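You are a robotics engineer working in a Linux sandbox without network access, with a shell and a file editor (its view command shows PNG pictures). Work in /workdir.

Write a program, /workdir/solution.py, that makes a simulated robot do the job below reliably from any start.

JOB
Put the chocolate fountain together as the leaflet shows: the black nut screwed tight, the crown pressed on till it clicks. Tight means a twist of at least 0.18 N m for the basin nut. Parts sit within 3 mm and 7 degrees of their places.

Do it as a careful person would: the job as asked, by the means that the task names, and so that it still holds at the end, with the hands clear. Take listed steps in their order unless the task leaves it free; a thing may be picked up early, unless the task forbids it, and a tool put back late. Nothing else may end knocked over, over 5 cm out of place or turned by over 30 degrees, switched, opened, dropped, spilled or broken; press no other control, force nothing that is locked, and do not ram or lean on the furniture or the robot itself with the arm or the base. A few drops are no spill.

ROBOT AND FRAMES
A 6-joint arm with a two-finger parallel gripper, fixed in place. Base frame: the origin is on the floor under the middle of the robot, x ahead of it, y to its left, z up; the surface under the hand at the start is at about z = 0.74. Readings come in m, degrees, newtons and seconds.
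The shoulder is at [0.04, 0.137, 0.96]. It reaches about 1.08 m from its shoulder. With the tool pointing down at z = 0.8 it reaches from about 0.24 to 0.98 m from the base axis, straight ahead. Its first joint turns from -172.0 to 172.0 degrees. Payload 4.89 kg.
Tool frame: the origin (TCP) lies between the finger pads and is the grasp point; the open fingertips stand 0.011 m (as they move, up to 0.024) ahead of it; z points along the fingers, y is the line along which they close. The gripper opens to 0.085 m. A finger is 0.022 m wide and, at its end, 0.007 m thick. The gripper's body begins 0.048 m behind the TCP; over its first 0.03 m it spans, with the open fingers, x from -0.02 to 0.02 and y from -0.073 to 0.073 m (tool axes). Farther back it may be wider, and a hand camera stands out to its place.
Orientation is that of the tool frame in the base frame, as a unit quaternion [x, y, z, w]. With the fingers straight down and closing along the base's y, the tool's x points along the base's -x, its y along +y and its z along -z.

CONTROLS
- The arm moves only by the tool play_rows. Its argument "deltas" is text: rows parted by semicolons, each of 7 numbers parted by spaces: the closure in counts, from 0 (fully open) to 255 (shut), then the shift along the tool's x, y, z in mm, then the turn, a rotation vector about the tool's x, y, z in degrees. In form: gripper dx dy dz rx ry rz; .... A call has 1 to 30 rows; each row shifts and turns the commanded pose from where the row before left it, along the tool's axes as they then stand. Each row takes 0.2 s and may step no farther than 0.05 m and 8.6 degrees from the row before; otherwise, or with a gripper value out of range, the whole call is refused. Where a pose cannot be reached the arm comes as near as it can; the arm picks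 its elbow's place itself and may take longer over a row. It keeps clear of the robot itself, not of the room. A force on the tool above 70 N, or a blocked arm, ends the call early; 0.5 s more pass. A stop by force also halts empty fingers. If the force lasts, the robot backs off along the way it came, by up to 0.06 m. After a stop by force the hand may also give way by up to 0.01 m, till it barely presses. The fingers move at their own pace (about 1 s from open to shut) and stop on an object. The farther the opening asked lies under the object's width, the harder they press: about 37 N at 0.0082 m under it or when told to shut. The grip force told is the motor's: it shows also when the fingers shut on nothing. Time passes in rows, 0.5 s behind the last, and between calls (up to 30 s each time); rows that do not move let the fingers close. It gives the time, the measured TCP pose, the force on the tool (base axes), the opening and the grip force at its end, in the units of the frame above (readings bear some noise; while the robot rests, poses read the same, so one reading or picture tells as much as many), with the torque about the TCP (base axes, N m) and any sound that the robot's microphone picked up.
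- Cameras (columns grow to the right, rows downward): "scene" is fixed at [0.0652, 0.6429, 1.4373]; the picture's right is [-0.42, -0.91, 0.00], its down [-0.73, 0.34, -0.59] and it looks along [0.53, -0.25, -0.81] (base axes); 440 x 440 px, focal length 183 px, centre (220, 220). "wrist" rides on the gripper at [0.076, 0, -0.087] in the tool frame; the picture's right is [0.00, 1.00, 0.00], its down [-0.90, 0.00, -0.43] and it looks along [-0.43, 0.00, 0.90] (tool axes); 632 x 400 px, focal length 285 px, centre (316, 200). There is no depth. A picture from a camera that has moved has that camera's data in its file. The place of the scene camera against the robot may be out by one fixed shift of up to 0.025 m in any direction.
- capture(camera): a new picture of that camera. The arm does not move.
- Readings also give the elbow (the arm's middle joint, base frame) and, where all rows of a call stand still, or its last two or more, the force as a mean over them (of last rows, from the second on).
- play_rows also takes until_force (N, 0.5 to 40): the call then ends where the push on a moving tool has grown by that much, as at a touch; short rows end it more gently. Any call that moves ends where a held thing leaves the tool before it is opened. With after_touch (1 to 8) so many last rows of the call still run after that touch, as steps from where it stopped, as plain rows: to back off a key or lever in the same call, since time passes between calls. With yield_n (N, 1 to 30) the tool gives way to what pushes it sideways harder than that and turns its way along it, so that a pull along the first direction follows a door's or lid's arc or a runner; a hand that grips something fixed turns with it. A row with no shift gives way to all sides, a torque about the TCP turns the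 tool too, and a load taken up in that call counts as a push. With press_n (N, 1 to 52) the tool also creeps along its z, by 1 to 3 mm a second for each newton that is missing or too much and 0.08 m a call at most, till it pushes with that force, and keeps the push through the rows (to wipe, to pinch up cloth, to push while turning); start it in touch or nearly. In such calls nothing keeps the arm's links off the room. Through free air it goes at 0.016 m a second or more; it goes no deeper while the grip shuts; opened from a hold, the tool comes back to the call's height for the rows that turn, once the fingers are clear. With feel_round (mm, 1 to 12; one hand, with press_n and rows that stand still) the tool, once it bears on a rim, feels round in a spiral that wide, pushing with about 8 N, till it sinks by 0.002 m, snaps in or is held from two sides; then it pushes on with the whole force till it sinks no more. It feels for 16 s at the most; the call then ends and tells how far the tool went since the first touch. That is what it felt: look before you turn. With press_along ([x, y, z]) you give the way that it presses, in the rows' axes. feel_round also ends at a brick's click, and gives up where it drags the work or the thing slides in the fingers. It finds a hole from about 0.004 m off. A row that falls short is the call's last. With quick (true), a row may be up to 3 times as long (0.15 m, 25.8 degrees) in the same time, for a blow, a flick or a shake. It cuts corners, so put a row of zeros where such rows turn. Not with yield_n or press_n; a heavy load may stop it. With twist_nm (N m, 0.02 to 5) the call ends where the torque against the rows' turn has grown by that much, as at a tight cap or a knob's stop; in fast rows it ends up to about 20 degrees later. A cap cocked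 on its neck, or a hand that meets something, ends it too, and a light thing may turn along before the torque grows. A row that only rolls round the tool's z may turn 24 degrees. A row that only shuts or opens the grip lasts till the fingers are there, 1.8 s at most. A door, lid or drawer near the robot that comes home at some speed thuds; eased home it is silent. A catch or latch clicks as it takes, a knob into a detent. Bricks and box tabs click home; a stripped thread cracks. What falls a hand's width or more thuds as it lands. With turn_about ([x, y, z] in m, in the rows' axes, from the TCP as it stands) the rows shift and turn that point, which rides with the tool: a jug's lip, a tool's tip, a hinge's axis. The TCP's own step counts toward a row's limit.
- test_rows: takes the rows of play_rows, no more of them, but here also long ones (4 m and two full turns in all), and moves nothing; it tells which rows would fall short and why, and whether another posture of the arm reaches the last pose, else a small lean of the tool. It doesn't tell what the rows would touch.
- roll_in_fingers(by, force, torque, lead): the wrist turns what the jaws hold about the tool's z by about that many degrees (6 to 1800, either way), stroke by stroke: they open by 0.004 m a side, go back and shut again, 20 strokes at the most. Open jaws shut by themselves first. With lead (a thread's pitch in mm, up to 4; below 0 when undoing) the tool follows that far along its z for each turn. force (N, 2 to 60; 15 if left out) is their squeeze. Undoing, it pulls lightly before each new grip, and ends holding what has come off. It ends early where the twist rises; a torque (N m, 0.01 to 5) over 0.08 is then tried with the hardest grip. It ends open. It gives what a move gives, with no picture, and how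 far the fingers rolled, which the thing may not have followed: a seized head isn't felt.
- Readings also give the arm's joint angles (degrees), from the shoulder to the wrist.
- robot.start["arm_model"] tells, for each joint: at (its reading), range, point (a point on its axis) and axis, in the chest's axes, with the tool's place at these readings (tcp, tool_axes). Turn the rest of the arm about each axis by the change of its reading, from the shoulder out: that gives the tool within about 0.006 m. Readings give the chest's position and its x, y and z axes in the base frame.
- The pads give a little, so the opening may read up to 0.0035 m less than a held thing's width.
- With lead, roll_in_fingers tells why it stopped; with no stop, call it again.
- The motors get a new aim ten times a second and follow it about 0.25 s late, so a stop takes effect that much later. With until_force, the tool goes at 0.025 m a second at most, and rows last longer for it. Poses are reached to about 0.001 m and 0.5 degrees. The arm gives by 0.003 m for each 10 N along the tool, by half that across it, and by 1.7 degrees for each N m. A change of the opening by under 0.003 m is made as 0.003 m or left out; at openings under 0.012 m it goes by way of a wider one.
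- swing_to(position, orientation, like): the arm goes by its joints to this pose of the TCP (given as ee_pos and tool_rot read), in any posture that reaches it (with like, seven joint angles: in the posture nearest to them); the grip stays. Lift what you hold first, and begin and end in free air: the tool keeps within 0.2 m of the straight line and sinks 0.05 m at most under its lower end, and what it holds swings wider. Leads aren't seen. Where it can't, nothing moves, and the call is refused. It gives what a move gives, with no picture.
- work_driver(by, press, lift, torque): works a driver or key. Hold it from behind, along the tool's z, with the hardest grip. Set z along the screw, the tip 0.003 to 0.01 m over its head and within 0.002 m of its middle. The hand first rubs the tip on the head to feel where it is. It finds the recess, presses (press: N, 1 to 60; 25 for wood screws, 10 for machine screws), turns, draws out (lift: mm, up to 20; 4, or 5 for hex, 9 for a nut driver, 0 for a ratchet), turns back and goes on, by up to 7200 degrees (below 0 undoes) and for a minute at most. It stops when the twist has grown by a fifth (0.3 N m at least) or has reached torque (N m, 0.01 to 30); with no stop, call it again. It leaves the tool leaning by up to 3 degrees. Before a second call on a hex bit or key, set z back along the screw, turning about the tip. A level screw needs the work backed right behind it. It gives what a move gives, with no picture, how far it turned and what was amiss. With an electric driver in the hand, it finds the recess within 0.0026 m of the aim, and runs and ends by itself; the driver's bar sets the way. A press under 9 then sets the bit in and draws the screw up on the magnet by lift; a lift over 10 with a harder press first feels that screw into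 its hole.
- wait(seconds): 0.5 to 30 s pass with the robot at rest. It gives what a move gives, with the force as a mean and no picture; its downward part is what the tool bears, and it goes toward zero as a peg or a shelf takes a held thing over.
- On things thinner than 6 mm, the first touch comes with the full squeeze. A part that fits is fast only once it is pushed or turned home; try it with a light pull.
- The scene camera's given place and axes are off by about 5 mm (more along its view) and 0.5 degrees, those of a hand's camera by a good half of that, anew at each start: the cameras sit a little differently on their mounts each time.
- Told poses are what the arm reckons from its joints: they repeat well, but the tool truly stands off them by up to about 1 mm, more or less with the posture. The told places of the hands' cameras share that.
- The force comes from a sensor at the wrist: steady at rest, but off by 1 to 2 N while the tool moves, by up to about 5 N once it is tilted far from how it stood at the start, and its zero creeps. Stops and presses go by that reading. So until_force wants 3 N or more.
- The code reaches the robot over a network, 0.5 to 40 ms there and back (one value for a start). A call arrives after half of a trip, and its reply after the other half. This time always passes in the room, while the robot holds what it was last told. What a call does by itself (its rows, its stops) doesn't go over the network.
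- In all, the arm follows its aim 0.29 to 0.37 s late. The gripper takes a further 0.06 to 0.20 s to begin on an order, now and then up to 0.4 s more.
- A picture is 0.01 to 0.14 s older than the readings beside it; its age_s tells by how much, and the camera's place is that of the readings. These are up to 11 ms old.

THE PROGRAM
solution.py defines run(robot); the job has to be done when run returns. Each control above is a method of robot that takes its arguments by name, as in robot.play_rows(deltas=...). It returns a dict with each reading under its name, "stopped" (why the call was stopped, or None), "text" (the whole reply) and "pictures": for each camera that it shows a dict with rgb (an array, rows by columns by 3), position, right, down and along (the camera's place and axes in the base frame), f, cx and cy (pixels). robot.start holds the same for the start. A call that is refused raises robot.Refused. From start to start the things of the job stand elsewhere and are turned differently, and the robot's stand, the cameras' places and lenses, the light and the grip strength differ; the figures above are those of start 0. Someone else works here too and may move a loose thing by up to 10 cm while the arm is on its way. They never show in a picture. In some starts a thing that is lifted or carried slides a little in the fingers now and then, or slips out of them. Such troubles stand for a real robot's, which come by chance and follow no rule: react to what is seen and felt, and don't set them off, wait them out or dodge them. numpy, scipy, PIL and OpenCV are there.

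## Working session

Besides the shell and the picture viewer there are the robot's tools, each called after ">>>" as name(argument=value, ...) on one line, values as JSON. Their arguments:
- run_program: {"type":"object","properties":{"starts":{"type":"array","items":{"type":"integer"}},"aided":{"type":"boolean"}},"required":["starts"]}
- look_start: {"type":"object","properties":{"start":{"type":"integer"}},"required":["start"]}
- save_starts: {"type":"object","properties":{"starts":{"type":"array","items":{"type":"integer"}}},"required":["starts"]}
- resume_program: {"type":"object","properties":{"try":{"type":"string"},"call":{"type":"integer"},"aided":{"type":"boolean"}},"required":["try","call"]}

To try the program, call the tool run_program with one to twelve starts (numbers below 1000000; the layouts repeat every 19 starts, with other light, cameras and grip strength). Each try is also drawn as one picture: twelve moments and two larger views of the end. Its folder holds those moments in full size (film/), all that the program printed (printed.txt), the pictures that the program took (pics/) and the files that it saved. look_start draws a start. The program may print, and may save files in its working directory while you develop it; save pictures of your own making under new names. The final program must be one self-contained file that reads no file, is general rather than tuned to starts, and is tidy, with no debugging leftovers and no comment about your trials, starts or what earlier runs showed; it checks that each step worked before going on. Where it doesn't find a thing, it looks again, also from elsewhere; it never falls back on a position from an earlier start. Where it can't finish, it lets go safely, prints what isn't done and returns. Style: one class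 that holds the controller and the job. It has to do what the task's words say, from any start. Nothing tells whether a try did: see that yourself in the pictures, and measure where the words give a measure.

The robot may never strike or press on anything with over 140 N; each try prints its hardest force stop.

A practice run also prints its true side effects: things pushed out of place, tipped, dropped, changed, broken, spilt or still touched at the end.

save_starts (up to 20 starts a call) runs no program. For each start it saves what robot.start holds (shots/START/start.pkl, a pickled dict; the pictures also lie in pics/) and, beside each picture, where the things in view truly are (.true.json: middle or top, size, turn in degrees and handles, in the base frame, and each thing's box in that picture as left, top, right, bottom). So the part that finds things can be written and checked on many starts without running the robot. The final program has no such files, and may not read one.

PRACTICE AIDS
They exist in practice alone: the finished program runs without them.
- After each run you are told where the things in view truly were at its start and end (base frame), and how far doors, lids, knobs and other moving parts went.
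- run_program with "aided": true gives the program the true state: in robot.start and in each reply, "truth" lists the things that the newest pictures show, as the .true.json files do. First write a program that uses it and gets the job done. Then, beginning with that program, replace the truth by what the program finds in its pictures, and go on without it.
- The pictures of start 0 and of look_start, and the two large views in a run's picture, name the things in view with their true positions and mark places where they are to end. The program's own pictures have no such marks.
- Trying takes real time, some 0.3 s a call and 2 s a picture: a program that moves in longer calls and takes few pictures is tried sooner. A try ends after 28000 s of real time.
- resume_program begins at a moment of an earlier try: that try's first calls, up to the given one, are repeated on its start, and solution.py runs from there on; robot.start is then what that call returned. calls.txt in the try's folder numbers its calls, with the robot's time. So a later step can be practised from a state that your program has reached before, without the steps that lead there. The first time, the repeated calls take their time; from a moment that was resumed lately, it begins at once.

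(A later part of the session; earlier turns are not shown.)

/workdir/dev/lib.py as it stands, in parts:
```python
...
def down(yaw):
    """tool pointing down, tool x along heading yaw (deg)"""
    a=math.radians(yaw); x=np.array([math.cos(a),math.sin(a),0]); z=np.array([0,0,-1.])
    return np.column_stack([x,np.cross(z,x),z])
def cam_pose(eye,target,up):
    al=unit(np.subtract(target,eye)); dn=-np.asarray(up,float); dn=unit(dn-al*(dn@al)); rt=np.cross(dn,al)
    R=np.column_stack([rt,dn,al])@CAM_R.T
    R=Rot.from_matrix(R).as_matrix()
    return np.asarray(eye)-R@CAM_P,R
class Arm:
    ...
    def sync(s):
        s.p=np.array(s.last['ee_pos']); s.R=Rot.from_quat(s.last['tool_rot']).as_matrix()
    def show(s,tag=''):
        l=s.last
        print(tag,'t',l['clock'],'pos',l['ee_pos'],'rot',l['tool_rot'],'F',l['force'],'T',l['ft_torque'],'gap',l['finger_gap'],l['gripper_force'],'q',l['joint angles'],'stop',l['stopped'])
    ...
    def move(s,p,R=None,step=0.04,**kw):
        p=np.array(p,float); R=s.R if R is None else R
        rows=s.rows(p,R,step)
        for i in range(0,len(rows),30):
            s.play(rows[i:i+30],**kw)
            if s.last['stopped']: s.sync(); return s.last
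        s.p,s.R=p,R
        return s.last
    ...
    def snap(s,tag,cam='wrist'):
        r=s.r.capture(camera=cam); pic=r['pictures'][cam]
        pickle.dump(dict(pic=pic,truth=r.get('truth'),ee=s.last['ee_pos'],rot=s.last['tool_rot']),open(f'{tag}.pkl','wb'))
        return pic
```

View /workdir/runs/002_start0/film.png

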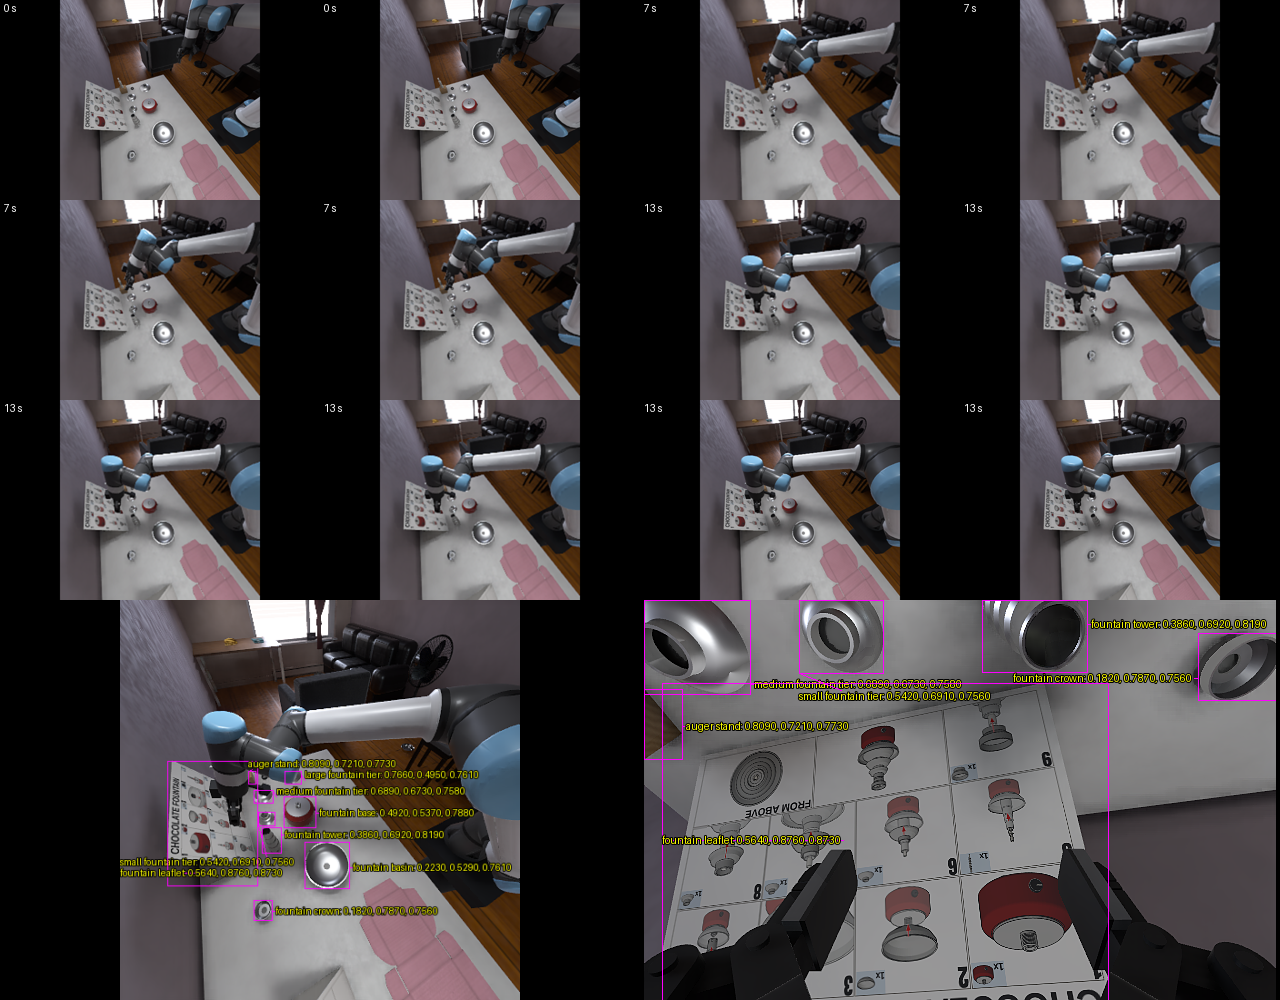

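View /workdir/dev/leaf1.png

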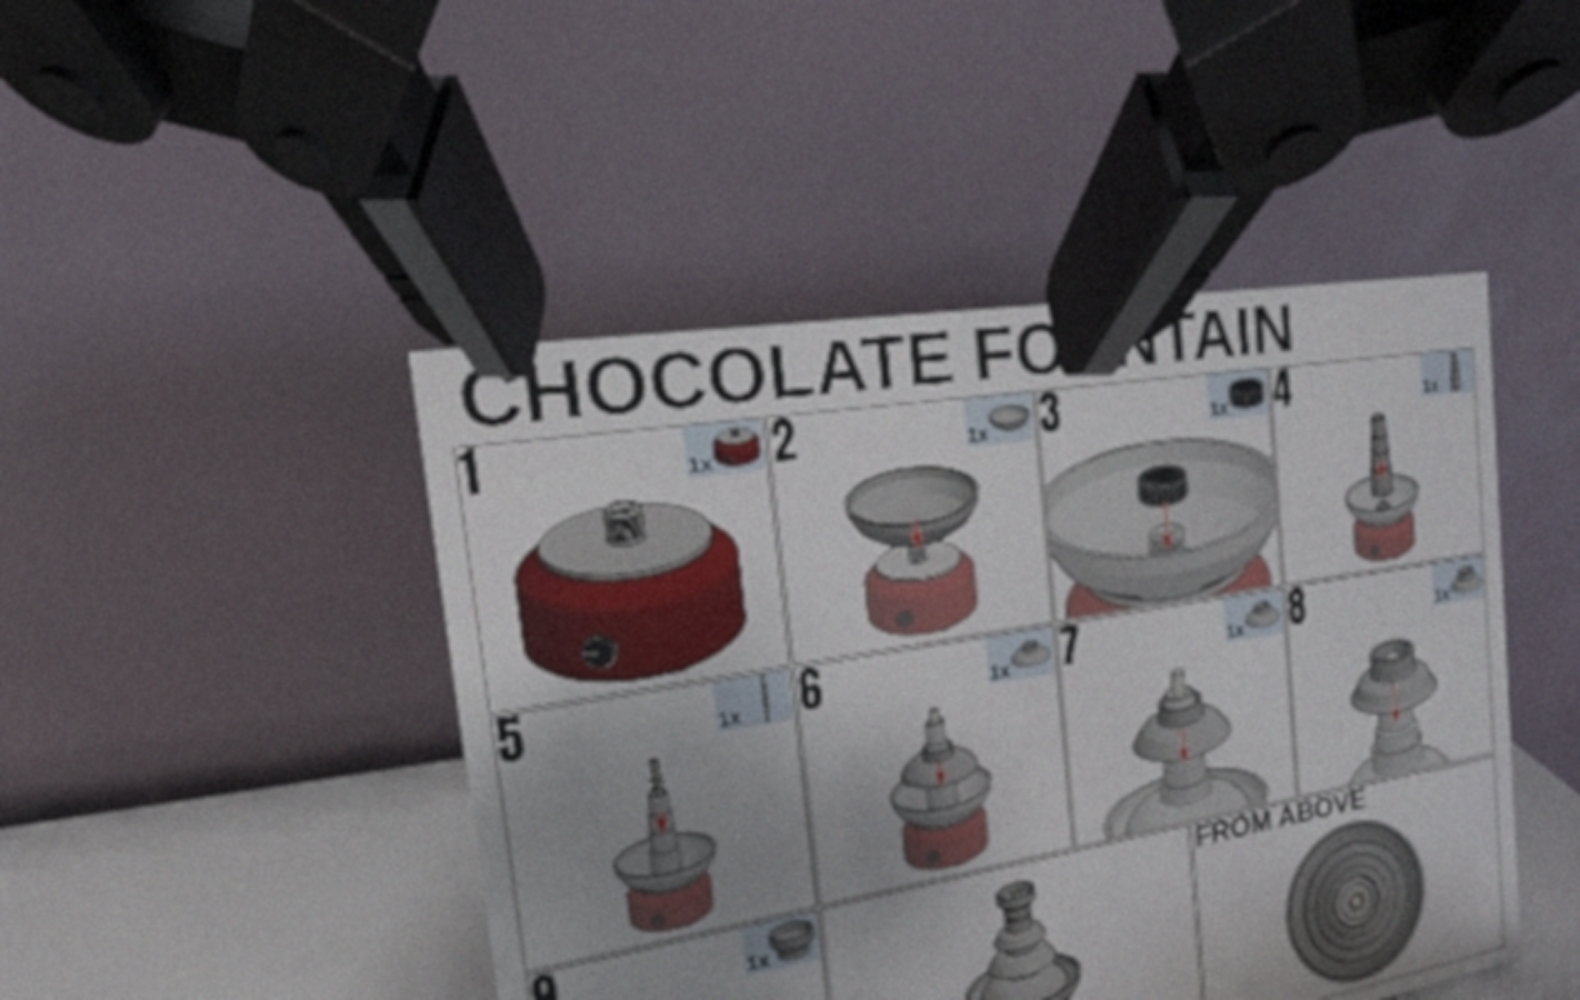

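View /workdir/dev/leaf2.png

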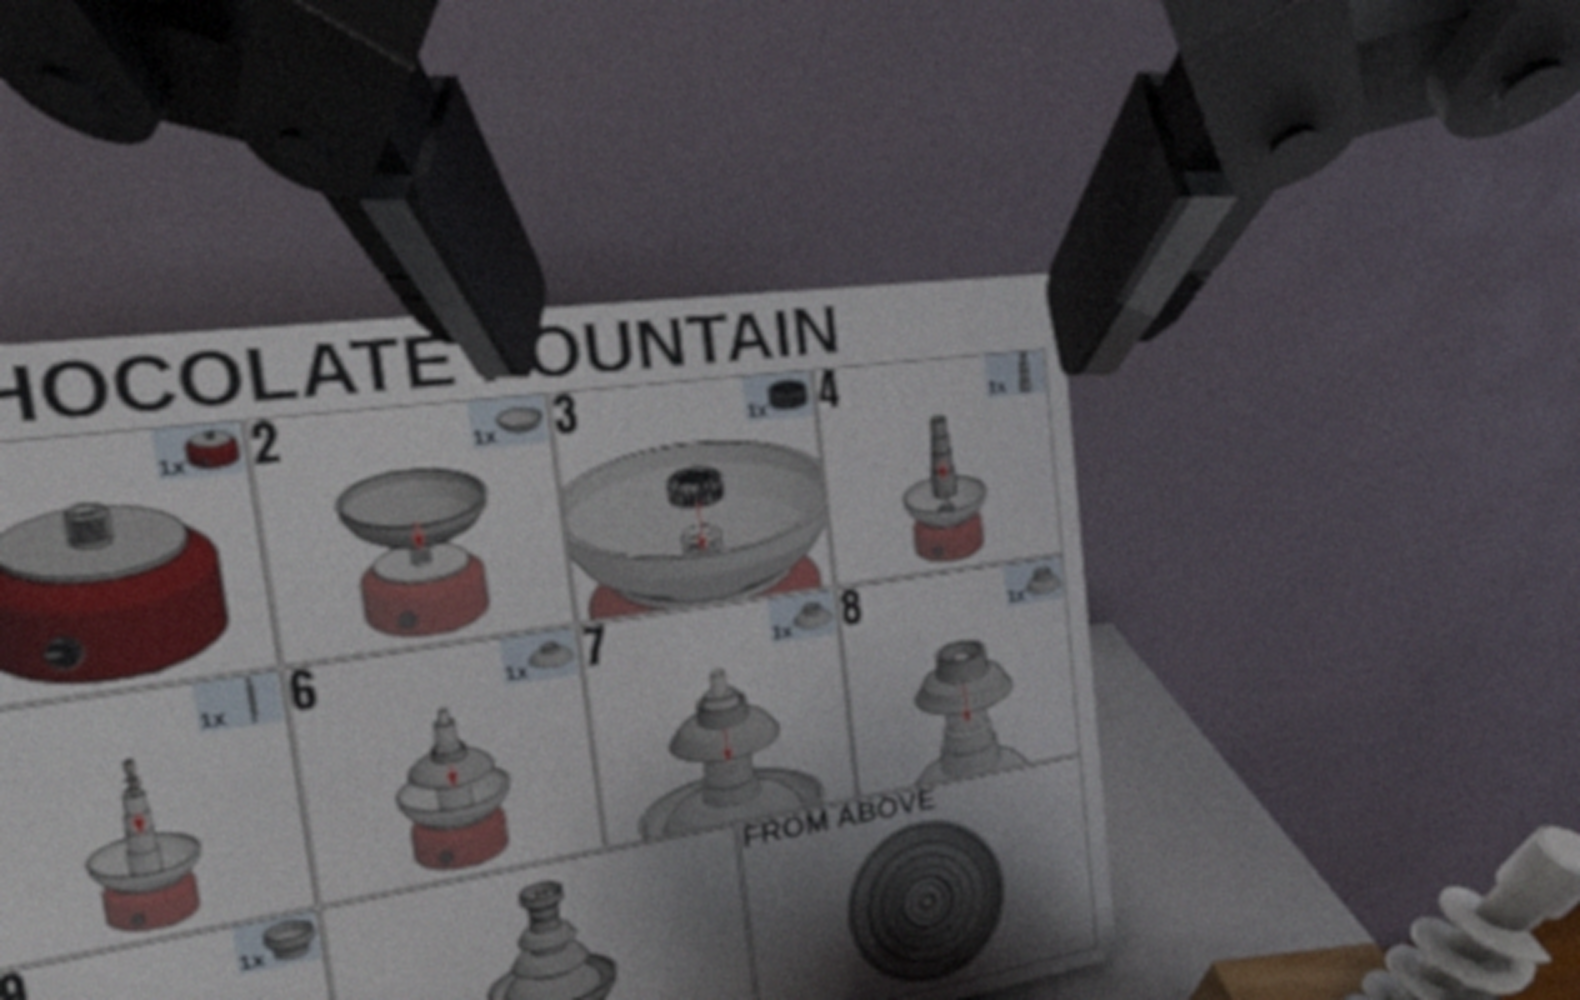

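View /workdir/dev/leaf3.png

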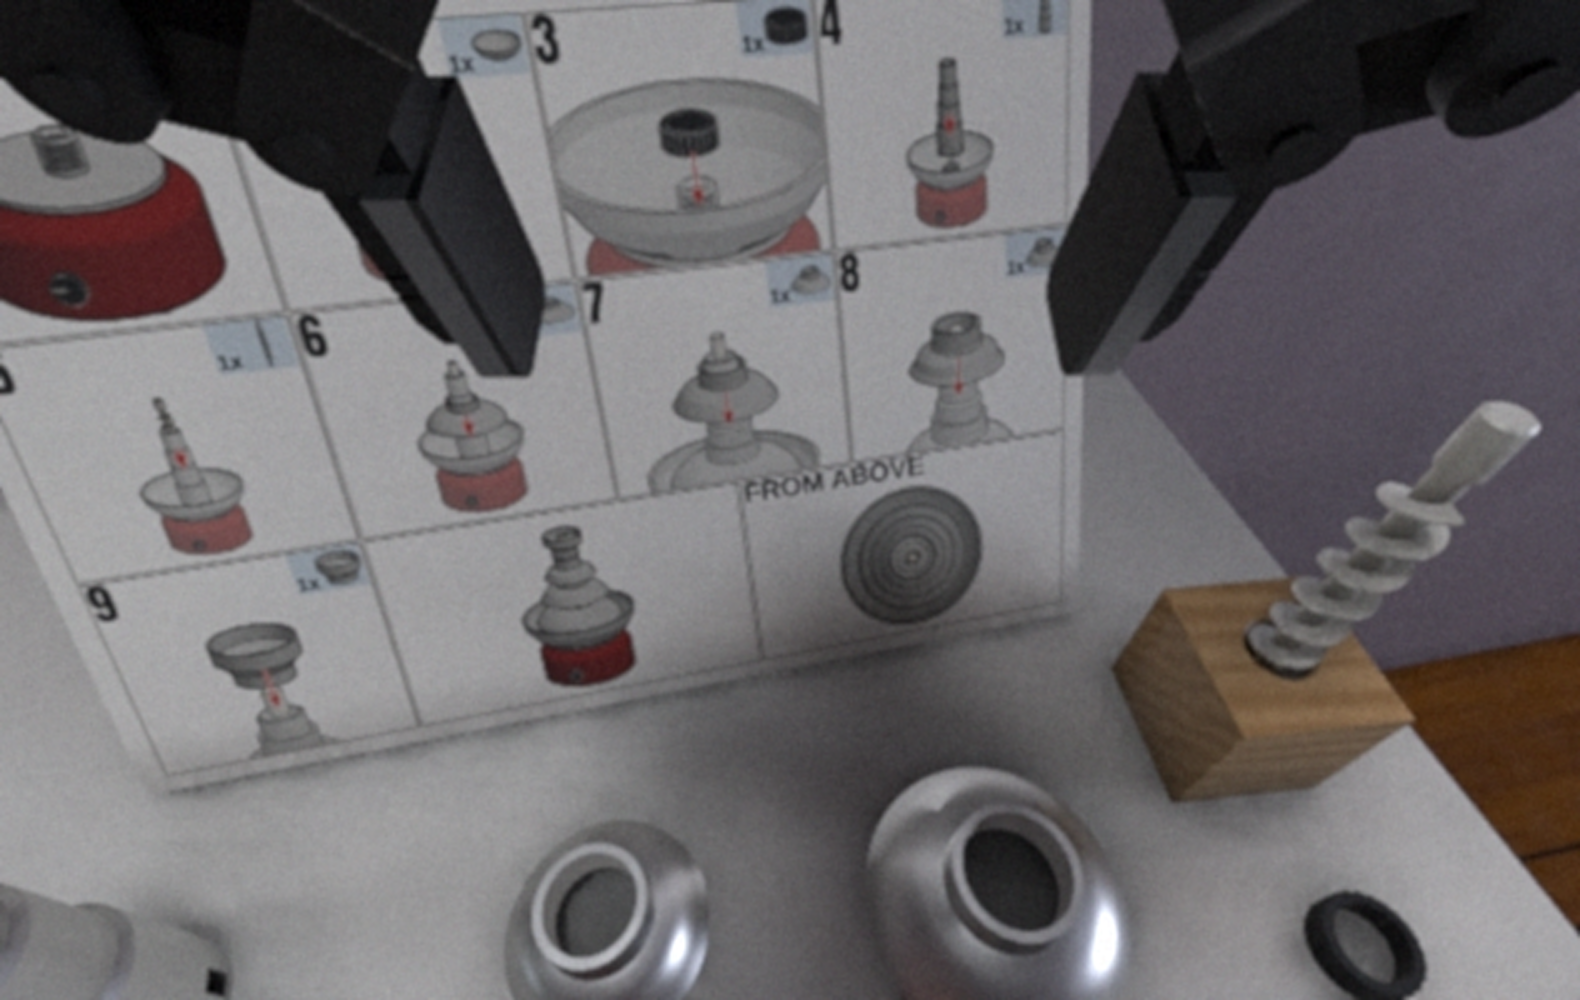

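```bash
cd /workdir; cat > dev/ex2.py <<'E'
def run(robot):
    a=Arm(robot)
    T={t['name']:t for t in robot.start['truth']}
    Z=np.array([0,0,1.])
    def view(tag,t,head,elev,dist,up=1):
        # eye lies at heading `head` from the target
        h=np.array([math.cos(math.radians(head)),math.sin(math.radians(head)),0])
        eye=np.array(t)+dist*(h*math.cos(math.radians(elev))+Z*math.sin(math.radians(elev)))
        p,R=cam_pose(eye,t,up*(Z*math.cos(math.radians(elev))-h*math.sin(math.radians(elev))))
        a.move([*a.p[:2],max(a.p[2],1.02)])
        a.move([*p[:2],max(p[2],1.02)],R)
        a.move(p,R); a.last=robot.wait(seconds=0.5); a.show(tag); a.sync(); a.snap(tag)
    def c(n,z): return [*T[n]['centre'][:2],z]
    a.move([0.5,0.4,1.15],down(-120))
    view('base_top',c('fountain base',0.837),-100,88,0.135,-1)
    view('base_obl',c('fountain base',0.82),-100,50,0.14,-1)
    view('base_side',c('fountain base',0.81),-100,25,0.19,-1)
    view('basin_top',c('fountain basin',0.76),-100,88,0.17,-1)
    view('basin_obl',c('fountain basin',0.76),-100,45,0.19,-1)
    view('basin_side',c('fountain basin',0.76),-100,22,0.24,-1)
    view('tower_top',c('fountain tower',0.898),-120,88,0.135,-1)
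    view('tower_side',c('fountain tower',0.84),-150,30,0.2,-1)
    view('crown_top',c('fountain crown',0.772),-100,88,0.135,-1)
    view('crown_obl',c('fountain crown',0.76),-100,45,0.15,-1)
    view('crown_side',c('fountain crown',0.76),-150,30,0.16,-1)
    view('large_top',c('large fountain tier',0.78),-130,88,0.135,-1)
    view('large_side',c('large fountain tier',0.77),-100,28,0.17,-1)
    view('medium_top',c('medium fountain tier',0.777),-130,80,0.14,-1)
    view('small_top',c('small fountain tier',0.773),-100,80,0.14,-1)
    view('nut_top',c('basin nut',0.753),-130,75,0.14,-1)
    view('auger_top',c('white auger',0.92),-130,70,0.14,-1)
    view('auger_side',c('white auger',0.86),-130,25,0.2,-1)
E
cat dev/lib.py dev/ex2.py > solution.py
```

```text
(no output)
```

>>> run_program(starts=[0], aided=true)

```text
start 0: the program ran to its end; ended at 110 s after 91 calls; force stops 3, the hardest at 105 N; side effects: fount nut is still touched; picture: runs/003_start0/film.png
truly, at the start (base frame, m): fountain base middle [0.492, 0.537, 0.788], turned -12.0 degrees; fountain basin middle [0.223, 0.529, 0.761], turned -45.0 degrees; fountain tower middle [0.386, 0.692, 0.819], turned 11.0 degrees; white auger middle [0.809, 0.721, 0.835], turned -95.0 degrees; large fountain tier middle [0.766, 0.495, 0.761], turned 36.0 degrees; medium fountain tier middle [0.689, 0.673, 0.758], turned -81.0 degrees; small fountain tier middle [0.542, 0.691, 0.756], turned 176.0 degrees; basin nut middle [0.813, 0.632, 0.746], turned -145.0 degrees; fountain crown middle [0.182, 0.787, 0.756], turned -41.0 degrees
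truly, at the end (base frame, m): fountain base middle [0.492, 0.537, 0.788], turned -12.0 degrees; fountain basin middle [0.197, 0.578, 0.761], turned -45.0 degrees; fountain tower middle [0.386, 0.692, 0.819], turned 11.0 degrees; white auger middle [0.809, 0.721, 0.835], turned -95.0 degrees; large fountain tier middle [0.769, 0.498, 0.761], turned 37.0 degrees; medium fountain tier middle [0.698, 0.67, 0.758], turned -84.0 degrees; small fountain tier middle [0.542, 0.691, 0.756], turned 176.0 degrees; basin nut middle [0.814, 0.634, 0.746], turned -140.0 degrees; fountain crown middle [0.182, 0.787, 0.756], turned -41.0 degrees; auger stand middle [0.809, 0.721, 0.773], turned -5.0 degrees; fountain leaflet middle [0.564, 0.876, 0.873], turned 2.0 degrees
truly, parts that move: pink box lid flap turns from 90 (shut) to 0 (open) degrees: 0 at the start, 0 to 0 on the way, 0 at the end; pink box left lid wing turns from 90 (shut) to 0 (open) degrees: 0 at the start, 0 to 0 on the way, 0 at the end; pink box lid turns from 90 (shut) to 0 (open) degrees: 0 at the start, 0 to 0 on the way, 0 at the end; pink box right lid wing turns from 90 (shut) to 0 (open) degrees: 0 at the start, 0 to 0 on the way, 0 at the end; pink box left back ear turns from 90 (shut) to 0 (open) degrees: 0 at the start, 0 to 0 on the way, 0 at the end; pink box back wall turns from 90 (shut) to 0 (open) degrees: -0 at the start, -0 to -0 on the way, -0 at the end; pink box right back ear turns from 90 (shut) to 0 (open) degrees: 0 at the start, 0 to 0 on the way, 0 at the end
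-25.5] stop None
basin_side t 37.6 pos [0.2036, 0.4231, 0.8375] rot [-0.609, 0.724, 0.208, 0.249] F [0.9, 0.6, 1.1] T [-0.13, 0.11, 0.08] gap 0.0852 0.1 q [40.5, 17.5, 0.0, 154.3, 202.9, 67.1, -33.1] stop None
tower_top t 44.2 pos [0.3951, 0.7086, 0.9013] rot [-0.497, 0.849, -0.086, -0.157] F [0.2, -0.1, 0.4] T [0.04, 0.01, 0.0] gap 0.0852 0.0 q [55.3, 61.3, 0.0, 28.9, 69.6, 91.4, -5.2] stop None
tower_side t 50.2 pos [0.3326, 0.6612, 0.8823] rot [-0.249, 0.921, 0.078, 0.288] F [-0.3, 0.2, 0.8] T [-0.04, 0.02, -0.03] gap 0.0852 0.0 q [62.8, 33.9, 0.0, 102.0, 166.2, 107.7, 27.7] stop None
crown_top t 57.3 pos [0.2384, 0.8207, 0.8007] rot [-0.578, 0.807, -0.092, -0.076] F [0.0, 0.0, 0.0] T [0.01, 0.01, 0.0] gap 0.0852 0.0 q [69.7, 70.3, 0.0, 26.3, 83.3, 93.9, -1.1] stop None
crown_obl t 63.4 pos [0.1807, 0.7816, 0.754] rot [-0.633, 0.756, 0.109, 0.13] F [0.7, -0.2, 1.2] T [-0.02, 0.04, 0.02] gap 0.0852 0.1 q [70.5, 50.7, 0.0, 85.0, 154.9, 86.9, -8.9] stop None
crown_side t 70.5 pos [0.1587, 0.7736, 0.8115] rot [-0.248, 0.922, 0.076, 0.287] F [-0.7, 0.3, 0.6] T [-0.05, -0.03, -0.06] gap 0.0852 0.0 q [80.7, 48.4, 0.0, 85.3, 157.2, 116.0, 45.1] stop None
large_top t 79.0 pos [0.6841, 0.6043, 0.8084] rot [-0.385, 0.918, -0.049, -0.078] F [0.0, -0.1, 0.5] T [0.03, -0.02, 0.01] gap 0.0852 0.0 q [36.1, 75.8, 0.0, 14.3, 80.1, 93.4, -9.0] stop None
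large_side t 85.6 pos [0.7619, 0.457, 0.7587] rot [-0.613, 0.72, 0.207, 0.251] F [1.0, 0.2, 1.1] T [-0.09, 0.12, 0.08] gap 0.0852 0.2 q [14.3, 56.8, 0.0, 77.5, 152.2, 55.9, -61.0] stop None
medium_top t 92.2 pos [0.7398, 0.6263, 0.9337] rot [-0.517, 0.853, 0.055, 0.041] F [0.6, -0.1, 0.0] T [0.02, 0.08, 0.0] gap 0.0852 0.1 q [32.7, 73.9, 0.0, 3.2, 81.9, 83.8, -29.5] stop None
small_top t 96.5 pos [0.6893, 0.6705, 0.8626] rot [-0.553, 0.833, 0.017, 0.007] F [0.4, -0.4, 0.8] T [0.07, 0.05, 0.01] gap 0.0852 0.0 q [37.9, 79.4, 0.0, 1.1, 81.5, 88.1, -29.3] stop None
nut_top t 100.5 pos [0.6931, 0.6832, 0.8063] rot [-0.554, 0.832, 0.022, 0.014] F [0.4, -0.3, 0.6] T [0.05, 0.06, 0.01] gap 0.0852 0.1 q [38.3, 83.5, 0.0, 1.2, 86.5, 87.6, -28.9] stop None
auger_top t 104.6 pos [0.6936, 0.6897, 0.7681] rot [-0.55, 0.834, 0.022, 0.019] F [0.4, -0.2, 0.6] T [0.04, 0.06, 0.01] gap 0.0852 0.0 q [38.6, 85.9, 0.0, 1.8, 90.1, 87.7, -28.2] stop None
auger_side t 110.1 pos [0.7715, 0.669, 0.7662] rot [-0.395, 0.847, 0.137, 0.328] F [-0.8, 0.4, 3.0] T [-0.14, -0.01, -0.07] gap 0.0855 0.6 q [32.9, 71.2, 0.0, 52.2, 164.0, 80.3, -13.5] stop None
```

```bash
cd /workdir; cut -c1-220 runs/003_start0/printed.txt; cat > dev/mont.py <<'E'
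import pickle,cv2,numpy as np,sys,os
def load(run,n): return pickle.load(open(f'{run}/{n}.pkl','rb'))
def mont(ims,cols,out):
    h=max(i.shape[0] for i in ims);w=max(i.shape[1] for i in ims)
    ims=[cv2.copyMakeBorder(i,0,h-i.shape[0],0,w-i.shape[1],0) for i in ims]
    while len(ims)%cols: ims.append(np.zeros_like(ims[0]))
    cv2.imwrite(out,np.vstack([np.hstack(ims[i:i+cols]) for i in range(0,len(ims),cols)])[:,:,::-1])
if __name__=='__main__':
    run,cols,sc=sys.argv[1],int(sys.argv[2]),float(sys.argv[3]); ims=[]
    for n in sys.argv[4:]:
        im=load(run,n)['pic']['rgb']; im=cv2.resize(im,None,fx=sc,fy=sc,interpolation=cv2.INTER_CUBIC).copy()
        cv2.putText(im,n,(5,20),0,0.6,(255,255,0),2); ims.append(im)
    mont(ims,cols,'/workdir/dev/m.png')
E
python3 dev/mont.py runs/003_start0 3 1 base_top base_obl base_side basin_top basin_obl basin_side tower_top tower_side crown_top crown_obl crown_side large_side
```

```text
base_top t 7.6 pos [0.4973, 0.5668, 0.8621] rot [-0.63, 0.75, -0.131, -0.155] F [0.1, 0.1, 0.4] T [0.0, 0.01, 0.01] gap 0.0852 0.0 q [45.9, 49.5, 0.0, 58.1, 87.9, 103.0, -31.9] stop None
base_obl t 13.3 pos [0.4928, 0.542, 0.862] rot [-0.638, 0.759, 0.08, 0.095] F [0.4, 0.6, 0.5] T [-0.08, 0.04, 0.03] gap 0.0852 0.1 q [36.8, 31.6, 0.0, 96.9, 139.0, 80.2, -42.5] stop None
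base_side t 18.8 pos [0.4817, 0.4796, 0.8713] rot [-0.604, 0.721, 0.217, 0.26] F [0.3, 0.5, 1.3] T [-0.16, 0.05, 0.04] gap 0.0852 0.0 q [24.6, 26.1, 0.0, 120.2, 171.5, 58.4, -48.1] stop None
basin_top t 25.4 pos [0.2281, 0.5587, 0.8202] rot [-0.629, 0.751, -0.13, -0.155] F [0.1, -0.1, 0.2] T [0.03, 0.01, 0.01] gap 0.0852 0.1 q [62.8, 36.1, 0.0, 88.5, 102.1, 96.7, -15.7] stop None
basin_obl t 31.9 pos [0.2174, 0.4951, 0.8386] rot [-0.634, 0.755, 0.109, 0.129] F [0.7, 0.4, 0.9] T [-0.09, 0.1, 0.04] gap 0.0852 0.1 q [53.2, 15.8, 0.0, 132.2, 165.4, 81.3, -25.5] stop None
basin_side t 37.6 pos [0.2036, 0.4231, 0.8375] rot [-0.609, 0.724, 0.208, 0.249] F [0.9, 0.6, 1.1] T [-0.13, 0.11, 0.08] gap 0.0852 0.1 q [40.5, 17.5, 0.0, 154.3, 202.9, 67.1, -33.1] stop None
tower_top t 44.2 pos [0.3951, 0.7086, 0.9013] rot [-0.497, 0.849, -0.086, -0.157] F [0.2, -0.1, 0.4] T [0.04, 0.01, 0.0] gap 0.0852 0.0 q [55.3, 61.3, 0.0, 28.9, 69.6, 91.4, -5.2] stop None
tower_side t 50.2 pos [0.3326, 0.6612, 0.8823] rot [-0.249, 0.921, 0.078, 0.288] F [-0.3, 0.2, 0.8] T [-0.04, 0.02, -0.03] gap 0.0852 0.0 q [62.8, 33.9, 0.0, 102.0, 166.2, 107.7, 27.7] stop None
crown_top t 57.3 pos [0.2384, 0.8207, 0.8007] rot [-0.578, 0.807, -0.092, -0.076] F [0.0, 0.0, 0.0] T [0.01, 0.01, 0.0] gap 0.0852 0.0 q [69.7, 70.3, 0.0, 26.3, 83.3, 93.9, -1.1] stop None
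crown_obl t 63.4 pos [0.1807, 0.7816, 0.754] rot [-0.633, 0.756, 0.109, 0.13] F [0.7, -0.2, 1.2] T [-0.02, 0.04, 0.02] gap 0.0852 0.1 q [70.5, 50.7, 0.0, 85.0, 154.9, 86.9, -8.9] stop None
crown_side t 70.5 pos [0.1587, 0.7736, 0.8115] rot [-0.248, 0.922, 0.076, 0.287] F [-0.7, 0.3, 0.6] T [-0.05, -0.03, -0.06] gap 0.0852 0.0 q [80.7, 48.4, 0.0, 85.3, 157.2, 116.0, 45.1] stop None
large_top t 79.0 pos [0.6841, 0.6043, 0.8084] rot [-0.385, 0.918, -0.049, -0.078] F [0.0, -0.1, 0.5] T [0.03, -0.02, 0.01] gap 0.0852 0.0 q [36.1, 75.8, 0.0, 14.3, 80.1, 93.4, -9.0] stop None
large_side t 85.6 pos [0.7619, 0.457, 0.7587] rot [-0.613, 0.72, 0.207, 0.251] F [1.0, 0.2, 1.1] T [-0.09, 0.12, 0.08] gap 0.0852 0.2 q [14.3, 56.8, 0.0, 77.5, 152.2, 55.9, -61.0] stop None
medium_top t 92.2 pos [0.7398, 0.6263, 0.9337] rot [-0.517, 0.853, 0.055, 0.041] F [0.6, -0.1, 0.0] T [0.02, 0.08, 0.0] gap 0.0852 0.1 q [32.7, 73.9, 0.0, 3.2, 81.9, 83.8, -29.5] stop None
small_top t 96.5 pos [0.6893, 0.6705, 0.8626] rot [-0.553, 0.833, 0.017, 0.007] F [0.4, -0.4, 0.8] T [0.07, 0.05, 0.01] gap 0.0852 0.0 q [37.9, 79.4, 0.0, 1.1, 81.5, 88.1, -29.3] stop None
nut_top t 100.5 pos [0.6931, 0.6832, 0.8063] rot [-0.554, 0.832, 0.022, 0.014] F [0.4, -0.3, 0.6] T [0.05, 0.06, 0.01] gap 0.0852 0.1 q [38.3, 83.5, 0.0, 1.2, 86.5, 87.6, -28.9] stop None
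auger_top t 104.6 pos [0.6936, 0.6897, 0.7681] rot [-0.55, 0.834, 0.022, 0.019] F [0.4, -0.2, 0.6] T [0.04, 0.06, 0.01] gap 0.0852 0.0 q [38.6, 85.9, 0.0, 1.8, 90.1, 87.7, -28.2] stop None
auger_side t 110.1 pos [0.7715, 0.669, 0.7662] rot [-0.395, 0.847, 0.137, 0.328] F [-0.8, 0.4, 3.0] T [-0.14, -0.01, -0.07] gap 0.0855 0.6 q [32.9, 71.2, 0.0, 52.2, 164.0, 80.3, -13.5] stop None
```

View /workdir/dev/m.png

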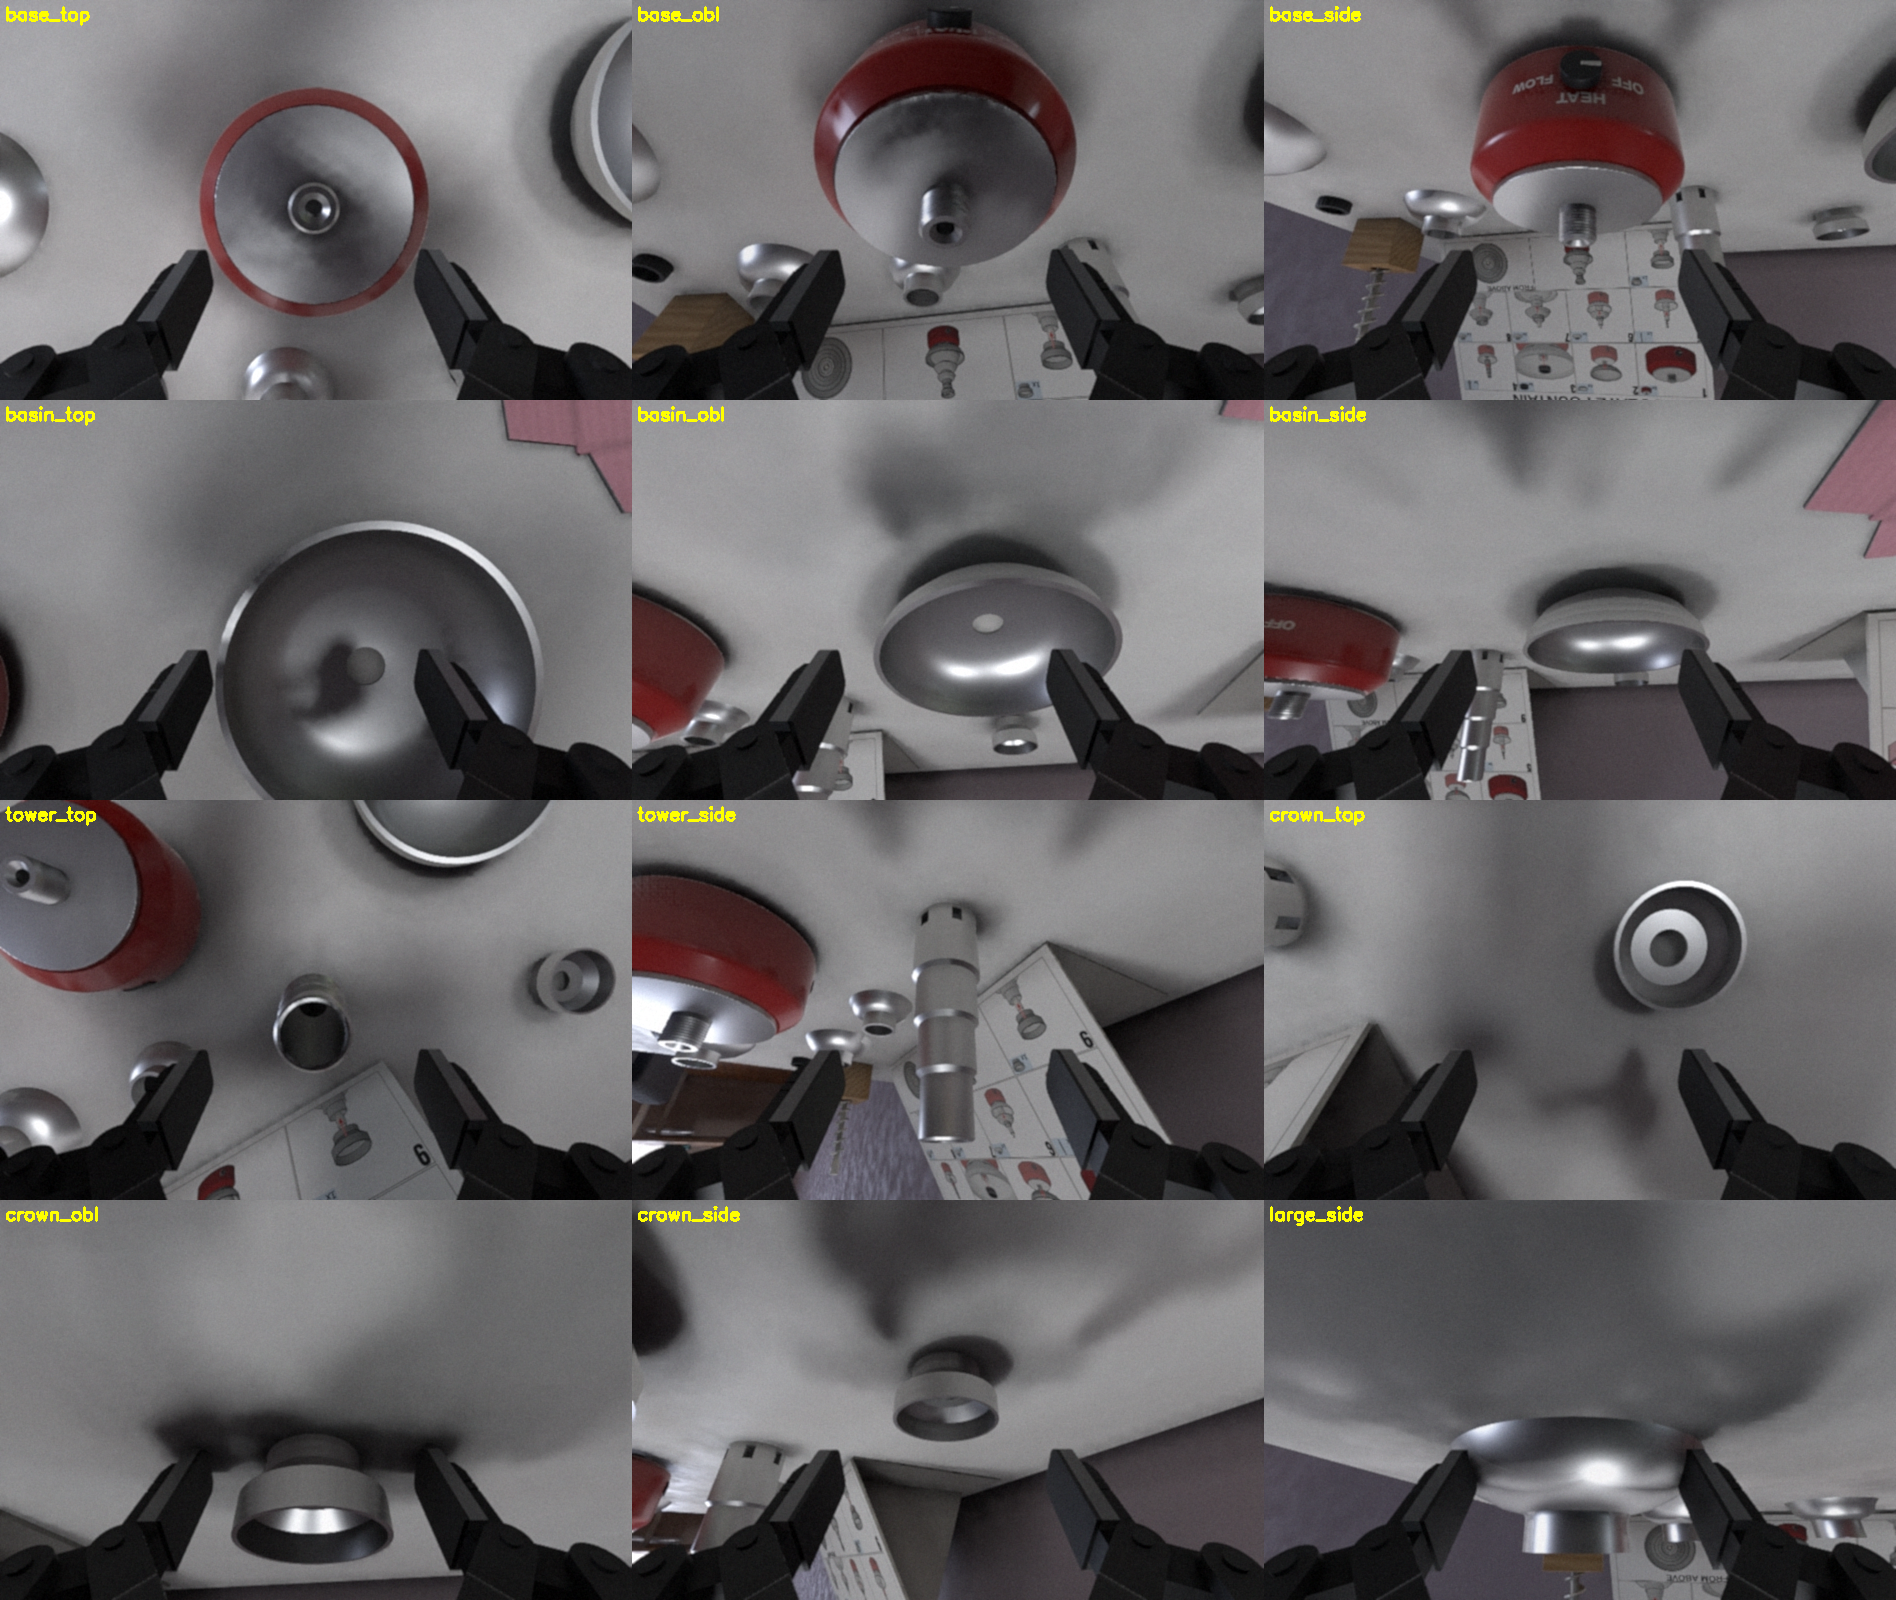

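```bash
cd /workdir; python3 - <<'E'
import pickle
for n in 'base_top base_obl base_side basin_top basin_obl'.split():
    d=pickle.load(open(f'runs/003_start0/{n}.pkl','rb'))
    print(n,[t['centre'] for t in d['truth'] if t['name']=='fountain basin'])
E
cat >> dev/lib.py <<'E'
class Kin:
    def __init__(s,start):
        m=start['arm_model']; P=np.array(m['point']); s.range=np.array(m['range'])[[0,1,3,4,5,6]]
        s.o=np.array(start['chest position'])+P[0]; n=np.array(m['axis'][1])
        flat=lambda v: np.linalg.norm(v-n*(v@n))
        s.a2=flat(P[3]-P[1]); s.a3=flat(P[4]-P[3]); s.d4=(P[5]-P[0])@n
        s.d5=np.linalg.norm(P[6]-P[5]-np.array(m['axis'][6])*((P[6]-P[5])@np.array(m['axis'][6])))
        s.d6=(np.array(m['tcp'])-P[5])@np.array(m['axis'][6])
    def ik(s,p,R):
        z=R[:,2]; w=p-s.d6*z-s.o; r=math.hypot(w[0],w[1])
        if r<=s.d4: return None
        q1=math.atan2(w[1],w[0])-math.asin(s.d4/r)
        e=np.array([math.cos(q1),math.sin(q1),0]); n=np.array([-e[1],e[0],0])
        q6=math.acos(np.clip(z@n,-1,1)); pitch=math.atan2(z@e,-z[2])
        b=e*math.cos(pitch)+np.array([0,0,math.sin(pitch)])
        w1=w-s.d5*b; u,v=w1@e,w1[2]; c=(u*u+v*v-s.a2**2-s.a3**2)/(2*s.a2*s.a3)
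        if abs(c)>1: return None
        q4=math.acos(c); q2=math.atan2(u,v)-math.atan2(s.a3*math.sin(q4),s.a2+s.a3*c)
        q7=math.atan2(R[:,1]@b,-R[:,0]@b)
        return np.degrees([q1,q2,q4,q2+q4+pitch,q6,q7])
    def ok(s,p,R,m=3):
        q=s.ik(np.asarray(p,float),R)
        return q is not None and np.all(q>s.range[:,0]+m) and np.all(q<s.range[:,1]-m)
E
python3 - <<'E'
import sys,re; sys.path.insert(0,'/workdir/dev')
from lib import *
k=Kin(pickle.load(open('/workdir/shots/0/start.pkl','rb'))); print(vars(k))
for l in open('/workdir/runs/003_start0/printed.txt'):
    v=[eval(x) for x in re.findall(r'\[[^\]]*\]',l)]
    q=k.ik(np.array(v[0]),Rot.from_quat(v[1]).as_matrix())
    print(None if q is None else q.round(1),v[4])
E
```

```text
base_top [[0.223, 0.529, 0.761]]
base_obl [[0.223, 0.529, 0.761]]
base_side [[0.223, 0.529, 0.761]]
basin_top [[0.197, 0.578, 0.761]]
basin_obl [[0.197, 0.578, 0.761]]
{'range': array([[-170.,  170.],
       [ -95.,  112.],
       [   2.,  164.],
       [ -66.,  273.],
       [-170.,  170.],
       [-175.,  175.]]), 'o': array([5.990e-02, 1.000e-04, 9.599e-01]), 'a2': np.float64(0.42496160232174346), 'a3': np.float64(0.39195714773532886), 'd4': np.float64(0.13398555), 'd5': np.float64(0.09995944194075639), 'd6': np.float64(0.2420396)}
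[ 45.9  49.5  58.1  87.9 102.9 -31.9] [45.9, 49.5, 0.0, 58.1, 87.9, 103.0, -31.9]
[ 36.8  31.6  96.9 138.9  80.2 -42.4] [36.8, 31.6, 0.0, 96.9, 139.0, 80.2, -42.5]
[ 24.6  26.2 120.2 171.6  58.4 -48.1] [24.6, 26.1, 0.0, 120.2, 171.5, 58.4, -48.1]
[ 62.8  36.1  88.5 102.2  96.7 -15.8] [62.8, 36.1, 0.0, 88.5, 102.1, 96.7, -15.7]
[ 53.2  15.7 132.2 165.4  81.3 -25.5] [53.2, 15.8, 0.0, 132.2, 165.4, 81.3, -25.5]
[ 40.5  17.5 154.3 202.8  67.  -33.2] [40.5, 17.5, 0.0, 154.3, 202.9, 67.1, -33.1]
[55.3 61.3 28.8 69.6 91.3 -5.2] [55.3, 61.3, 0.0, 28.9, 69.6, 91.4, -5.2]
[ 62.8  34.  102.  166.2 107.8  27.7] [62.8, 33.9, 0.0, 102.0, 166.2, 107.7, 27.7]
[69.7 70.2 26.4 83.4 93.8 -1.1] [69.7, 70.3, 0.0, 26.3, 83.3, 93.9, -1.1]
[ 70.5  50.7  85.  154.9  86.9  -8.9] [70.5, 50.7, 0.0, 85.0, 154.9, 86.9, -8.9]
[ 80.7  48.4  85.4 157.3 116.1  45.1] [80.7, 48.4, 0.0, 85.3, 157.2, 116.0, 45.1]
[36.1 75.9 14.1 80.  93.4 -9.1] [36.1, 75.8, 0.0, 14.3, 80.1, 93.4, -9.0]
[ 14.3  56.8  77.4 152.1  55.9 -61. ] [14.3, 56.8, 0.0, 77.5, 152.2, 55.9, -61.0]
[ 32.7  73.6   3.8  82.3  83.8 -29.5] [32.7, 73.9, 0.0, 3.2, 81.9, 83.8, -29.5]
None [37.9, 79.4, 0.0, 1.1, 81.5, 88.1, -29.3]
None [38.3, 83.5, 0.0, 1.2, 86.5, 87.6, -28.9]
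[ 38.6  85.6   2.5  90.5  87.7 -28.2] [38.6, 85.9, 0.0, 1.8, 90.1, 87.7, -28.2]
[ 32.9  71.1  52.2 164.   80.2 -13.5] [32.9, 71.2, 0.0, 52.2, 164.0, 80.3, -13.5]
```

```bash
cd /workdir; cat > dev/ex3.py <<'E'
def run(robot):
    a=Arm(robot); K=Kin(robot.start)
    T={t['name']:t for t in robot.start['truth']}
    Z=np.array([0,0,1.])
    def view(tag,n,z,dhead,elev,dist):
        t=np.array([*T[n]['centre'][:2],z])
        head=math.degrees(math.atan2(t[1],t[0]-0.06))+180+dhead
        h=np.array([math.cos(math.radians(head)),math.sin(math.radians(head)),0])
        eye=np.array(t)+dist*(h*math.cos(math.radians(elev))+Z*math.sin(math.radians(elev)))
        p,R=cam_pose(eye,t,-(Z*math.cos(math.radians(elev))-h*math.sin(math.radians(elev))))
        hi=np.array([*p[:2],max(p[2],0.98)])
        if not (K.ok(p,R) and K.ok(hi,R)): print('skip',tag); return
        if np.linalg.norm(p[:2]-a.p[:2])>0.08 or abs(dhead-view.d)>20:
            a.move([*a.p[:2],max(a.p[2],0.98)]); a.move(hi,R)
        view.d=dhead
        a.move(p,R); a.last=robot.wait(seconds=0.5); a.show(tag); a.sync(); a.snap(tag)
        r=robot.capture(camera='wrist') if 0 else None
        for t in a.last.get('truth',[]): T[t['name']]=t
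    view.d=999
    a.move([0.2,0.5,1.1],down(-120))
    for tag,n,z,d in [('base','fountain base',0.837,0.14),('large','large fountain tier',0.782,0.14),('medium','medium fountain tier',0.777,0.14),('small','small fountain tier',0.773,0.14),('nut','basin nut',0.753,0.14),('basin','fountain basin',0.783,0.17),('tower','fountain tower',0.898,0.15),('crown','fountain crown',0.772,0.14),('auger','white auger',0.924,0.14)]:
        view(tag+'_a',n,z,0,82,d)
        view(tag+'_b',n,z,0,62,d)
        view(tag+'_c',n,z,0,42,d+0.03)
        view(tag+'_d',n,z,70,65,d+0.06)
        view(tag+'_e',n,z,-70,65,d+0.06)
        if tag in('auger','tower','large'): view(tag+'_f',n,z-0.03*(tag!='large'),0,25,0.22)
    a.snap('scene_end','scene')
E
cat dev/lib.py dev/ex3.py > solution.py
```

```text
(no output)
```

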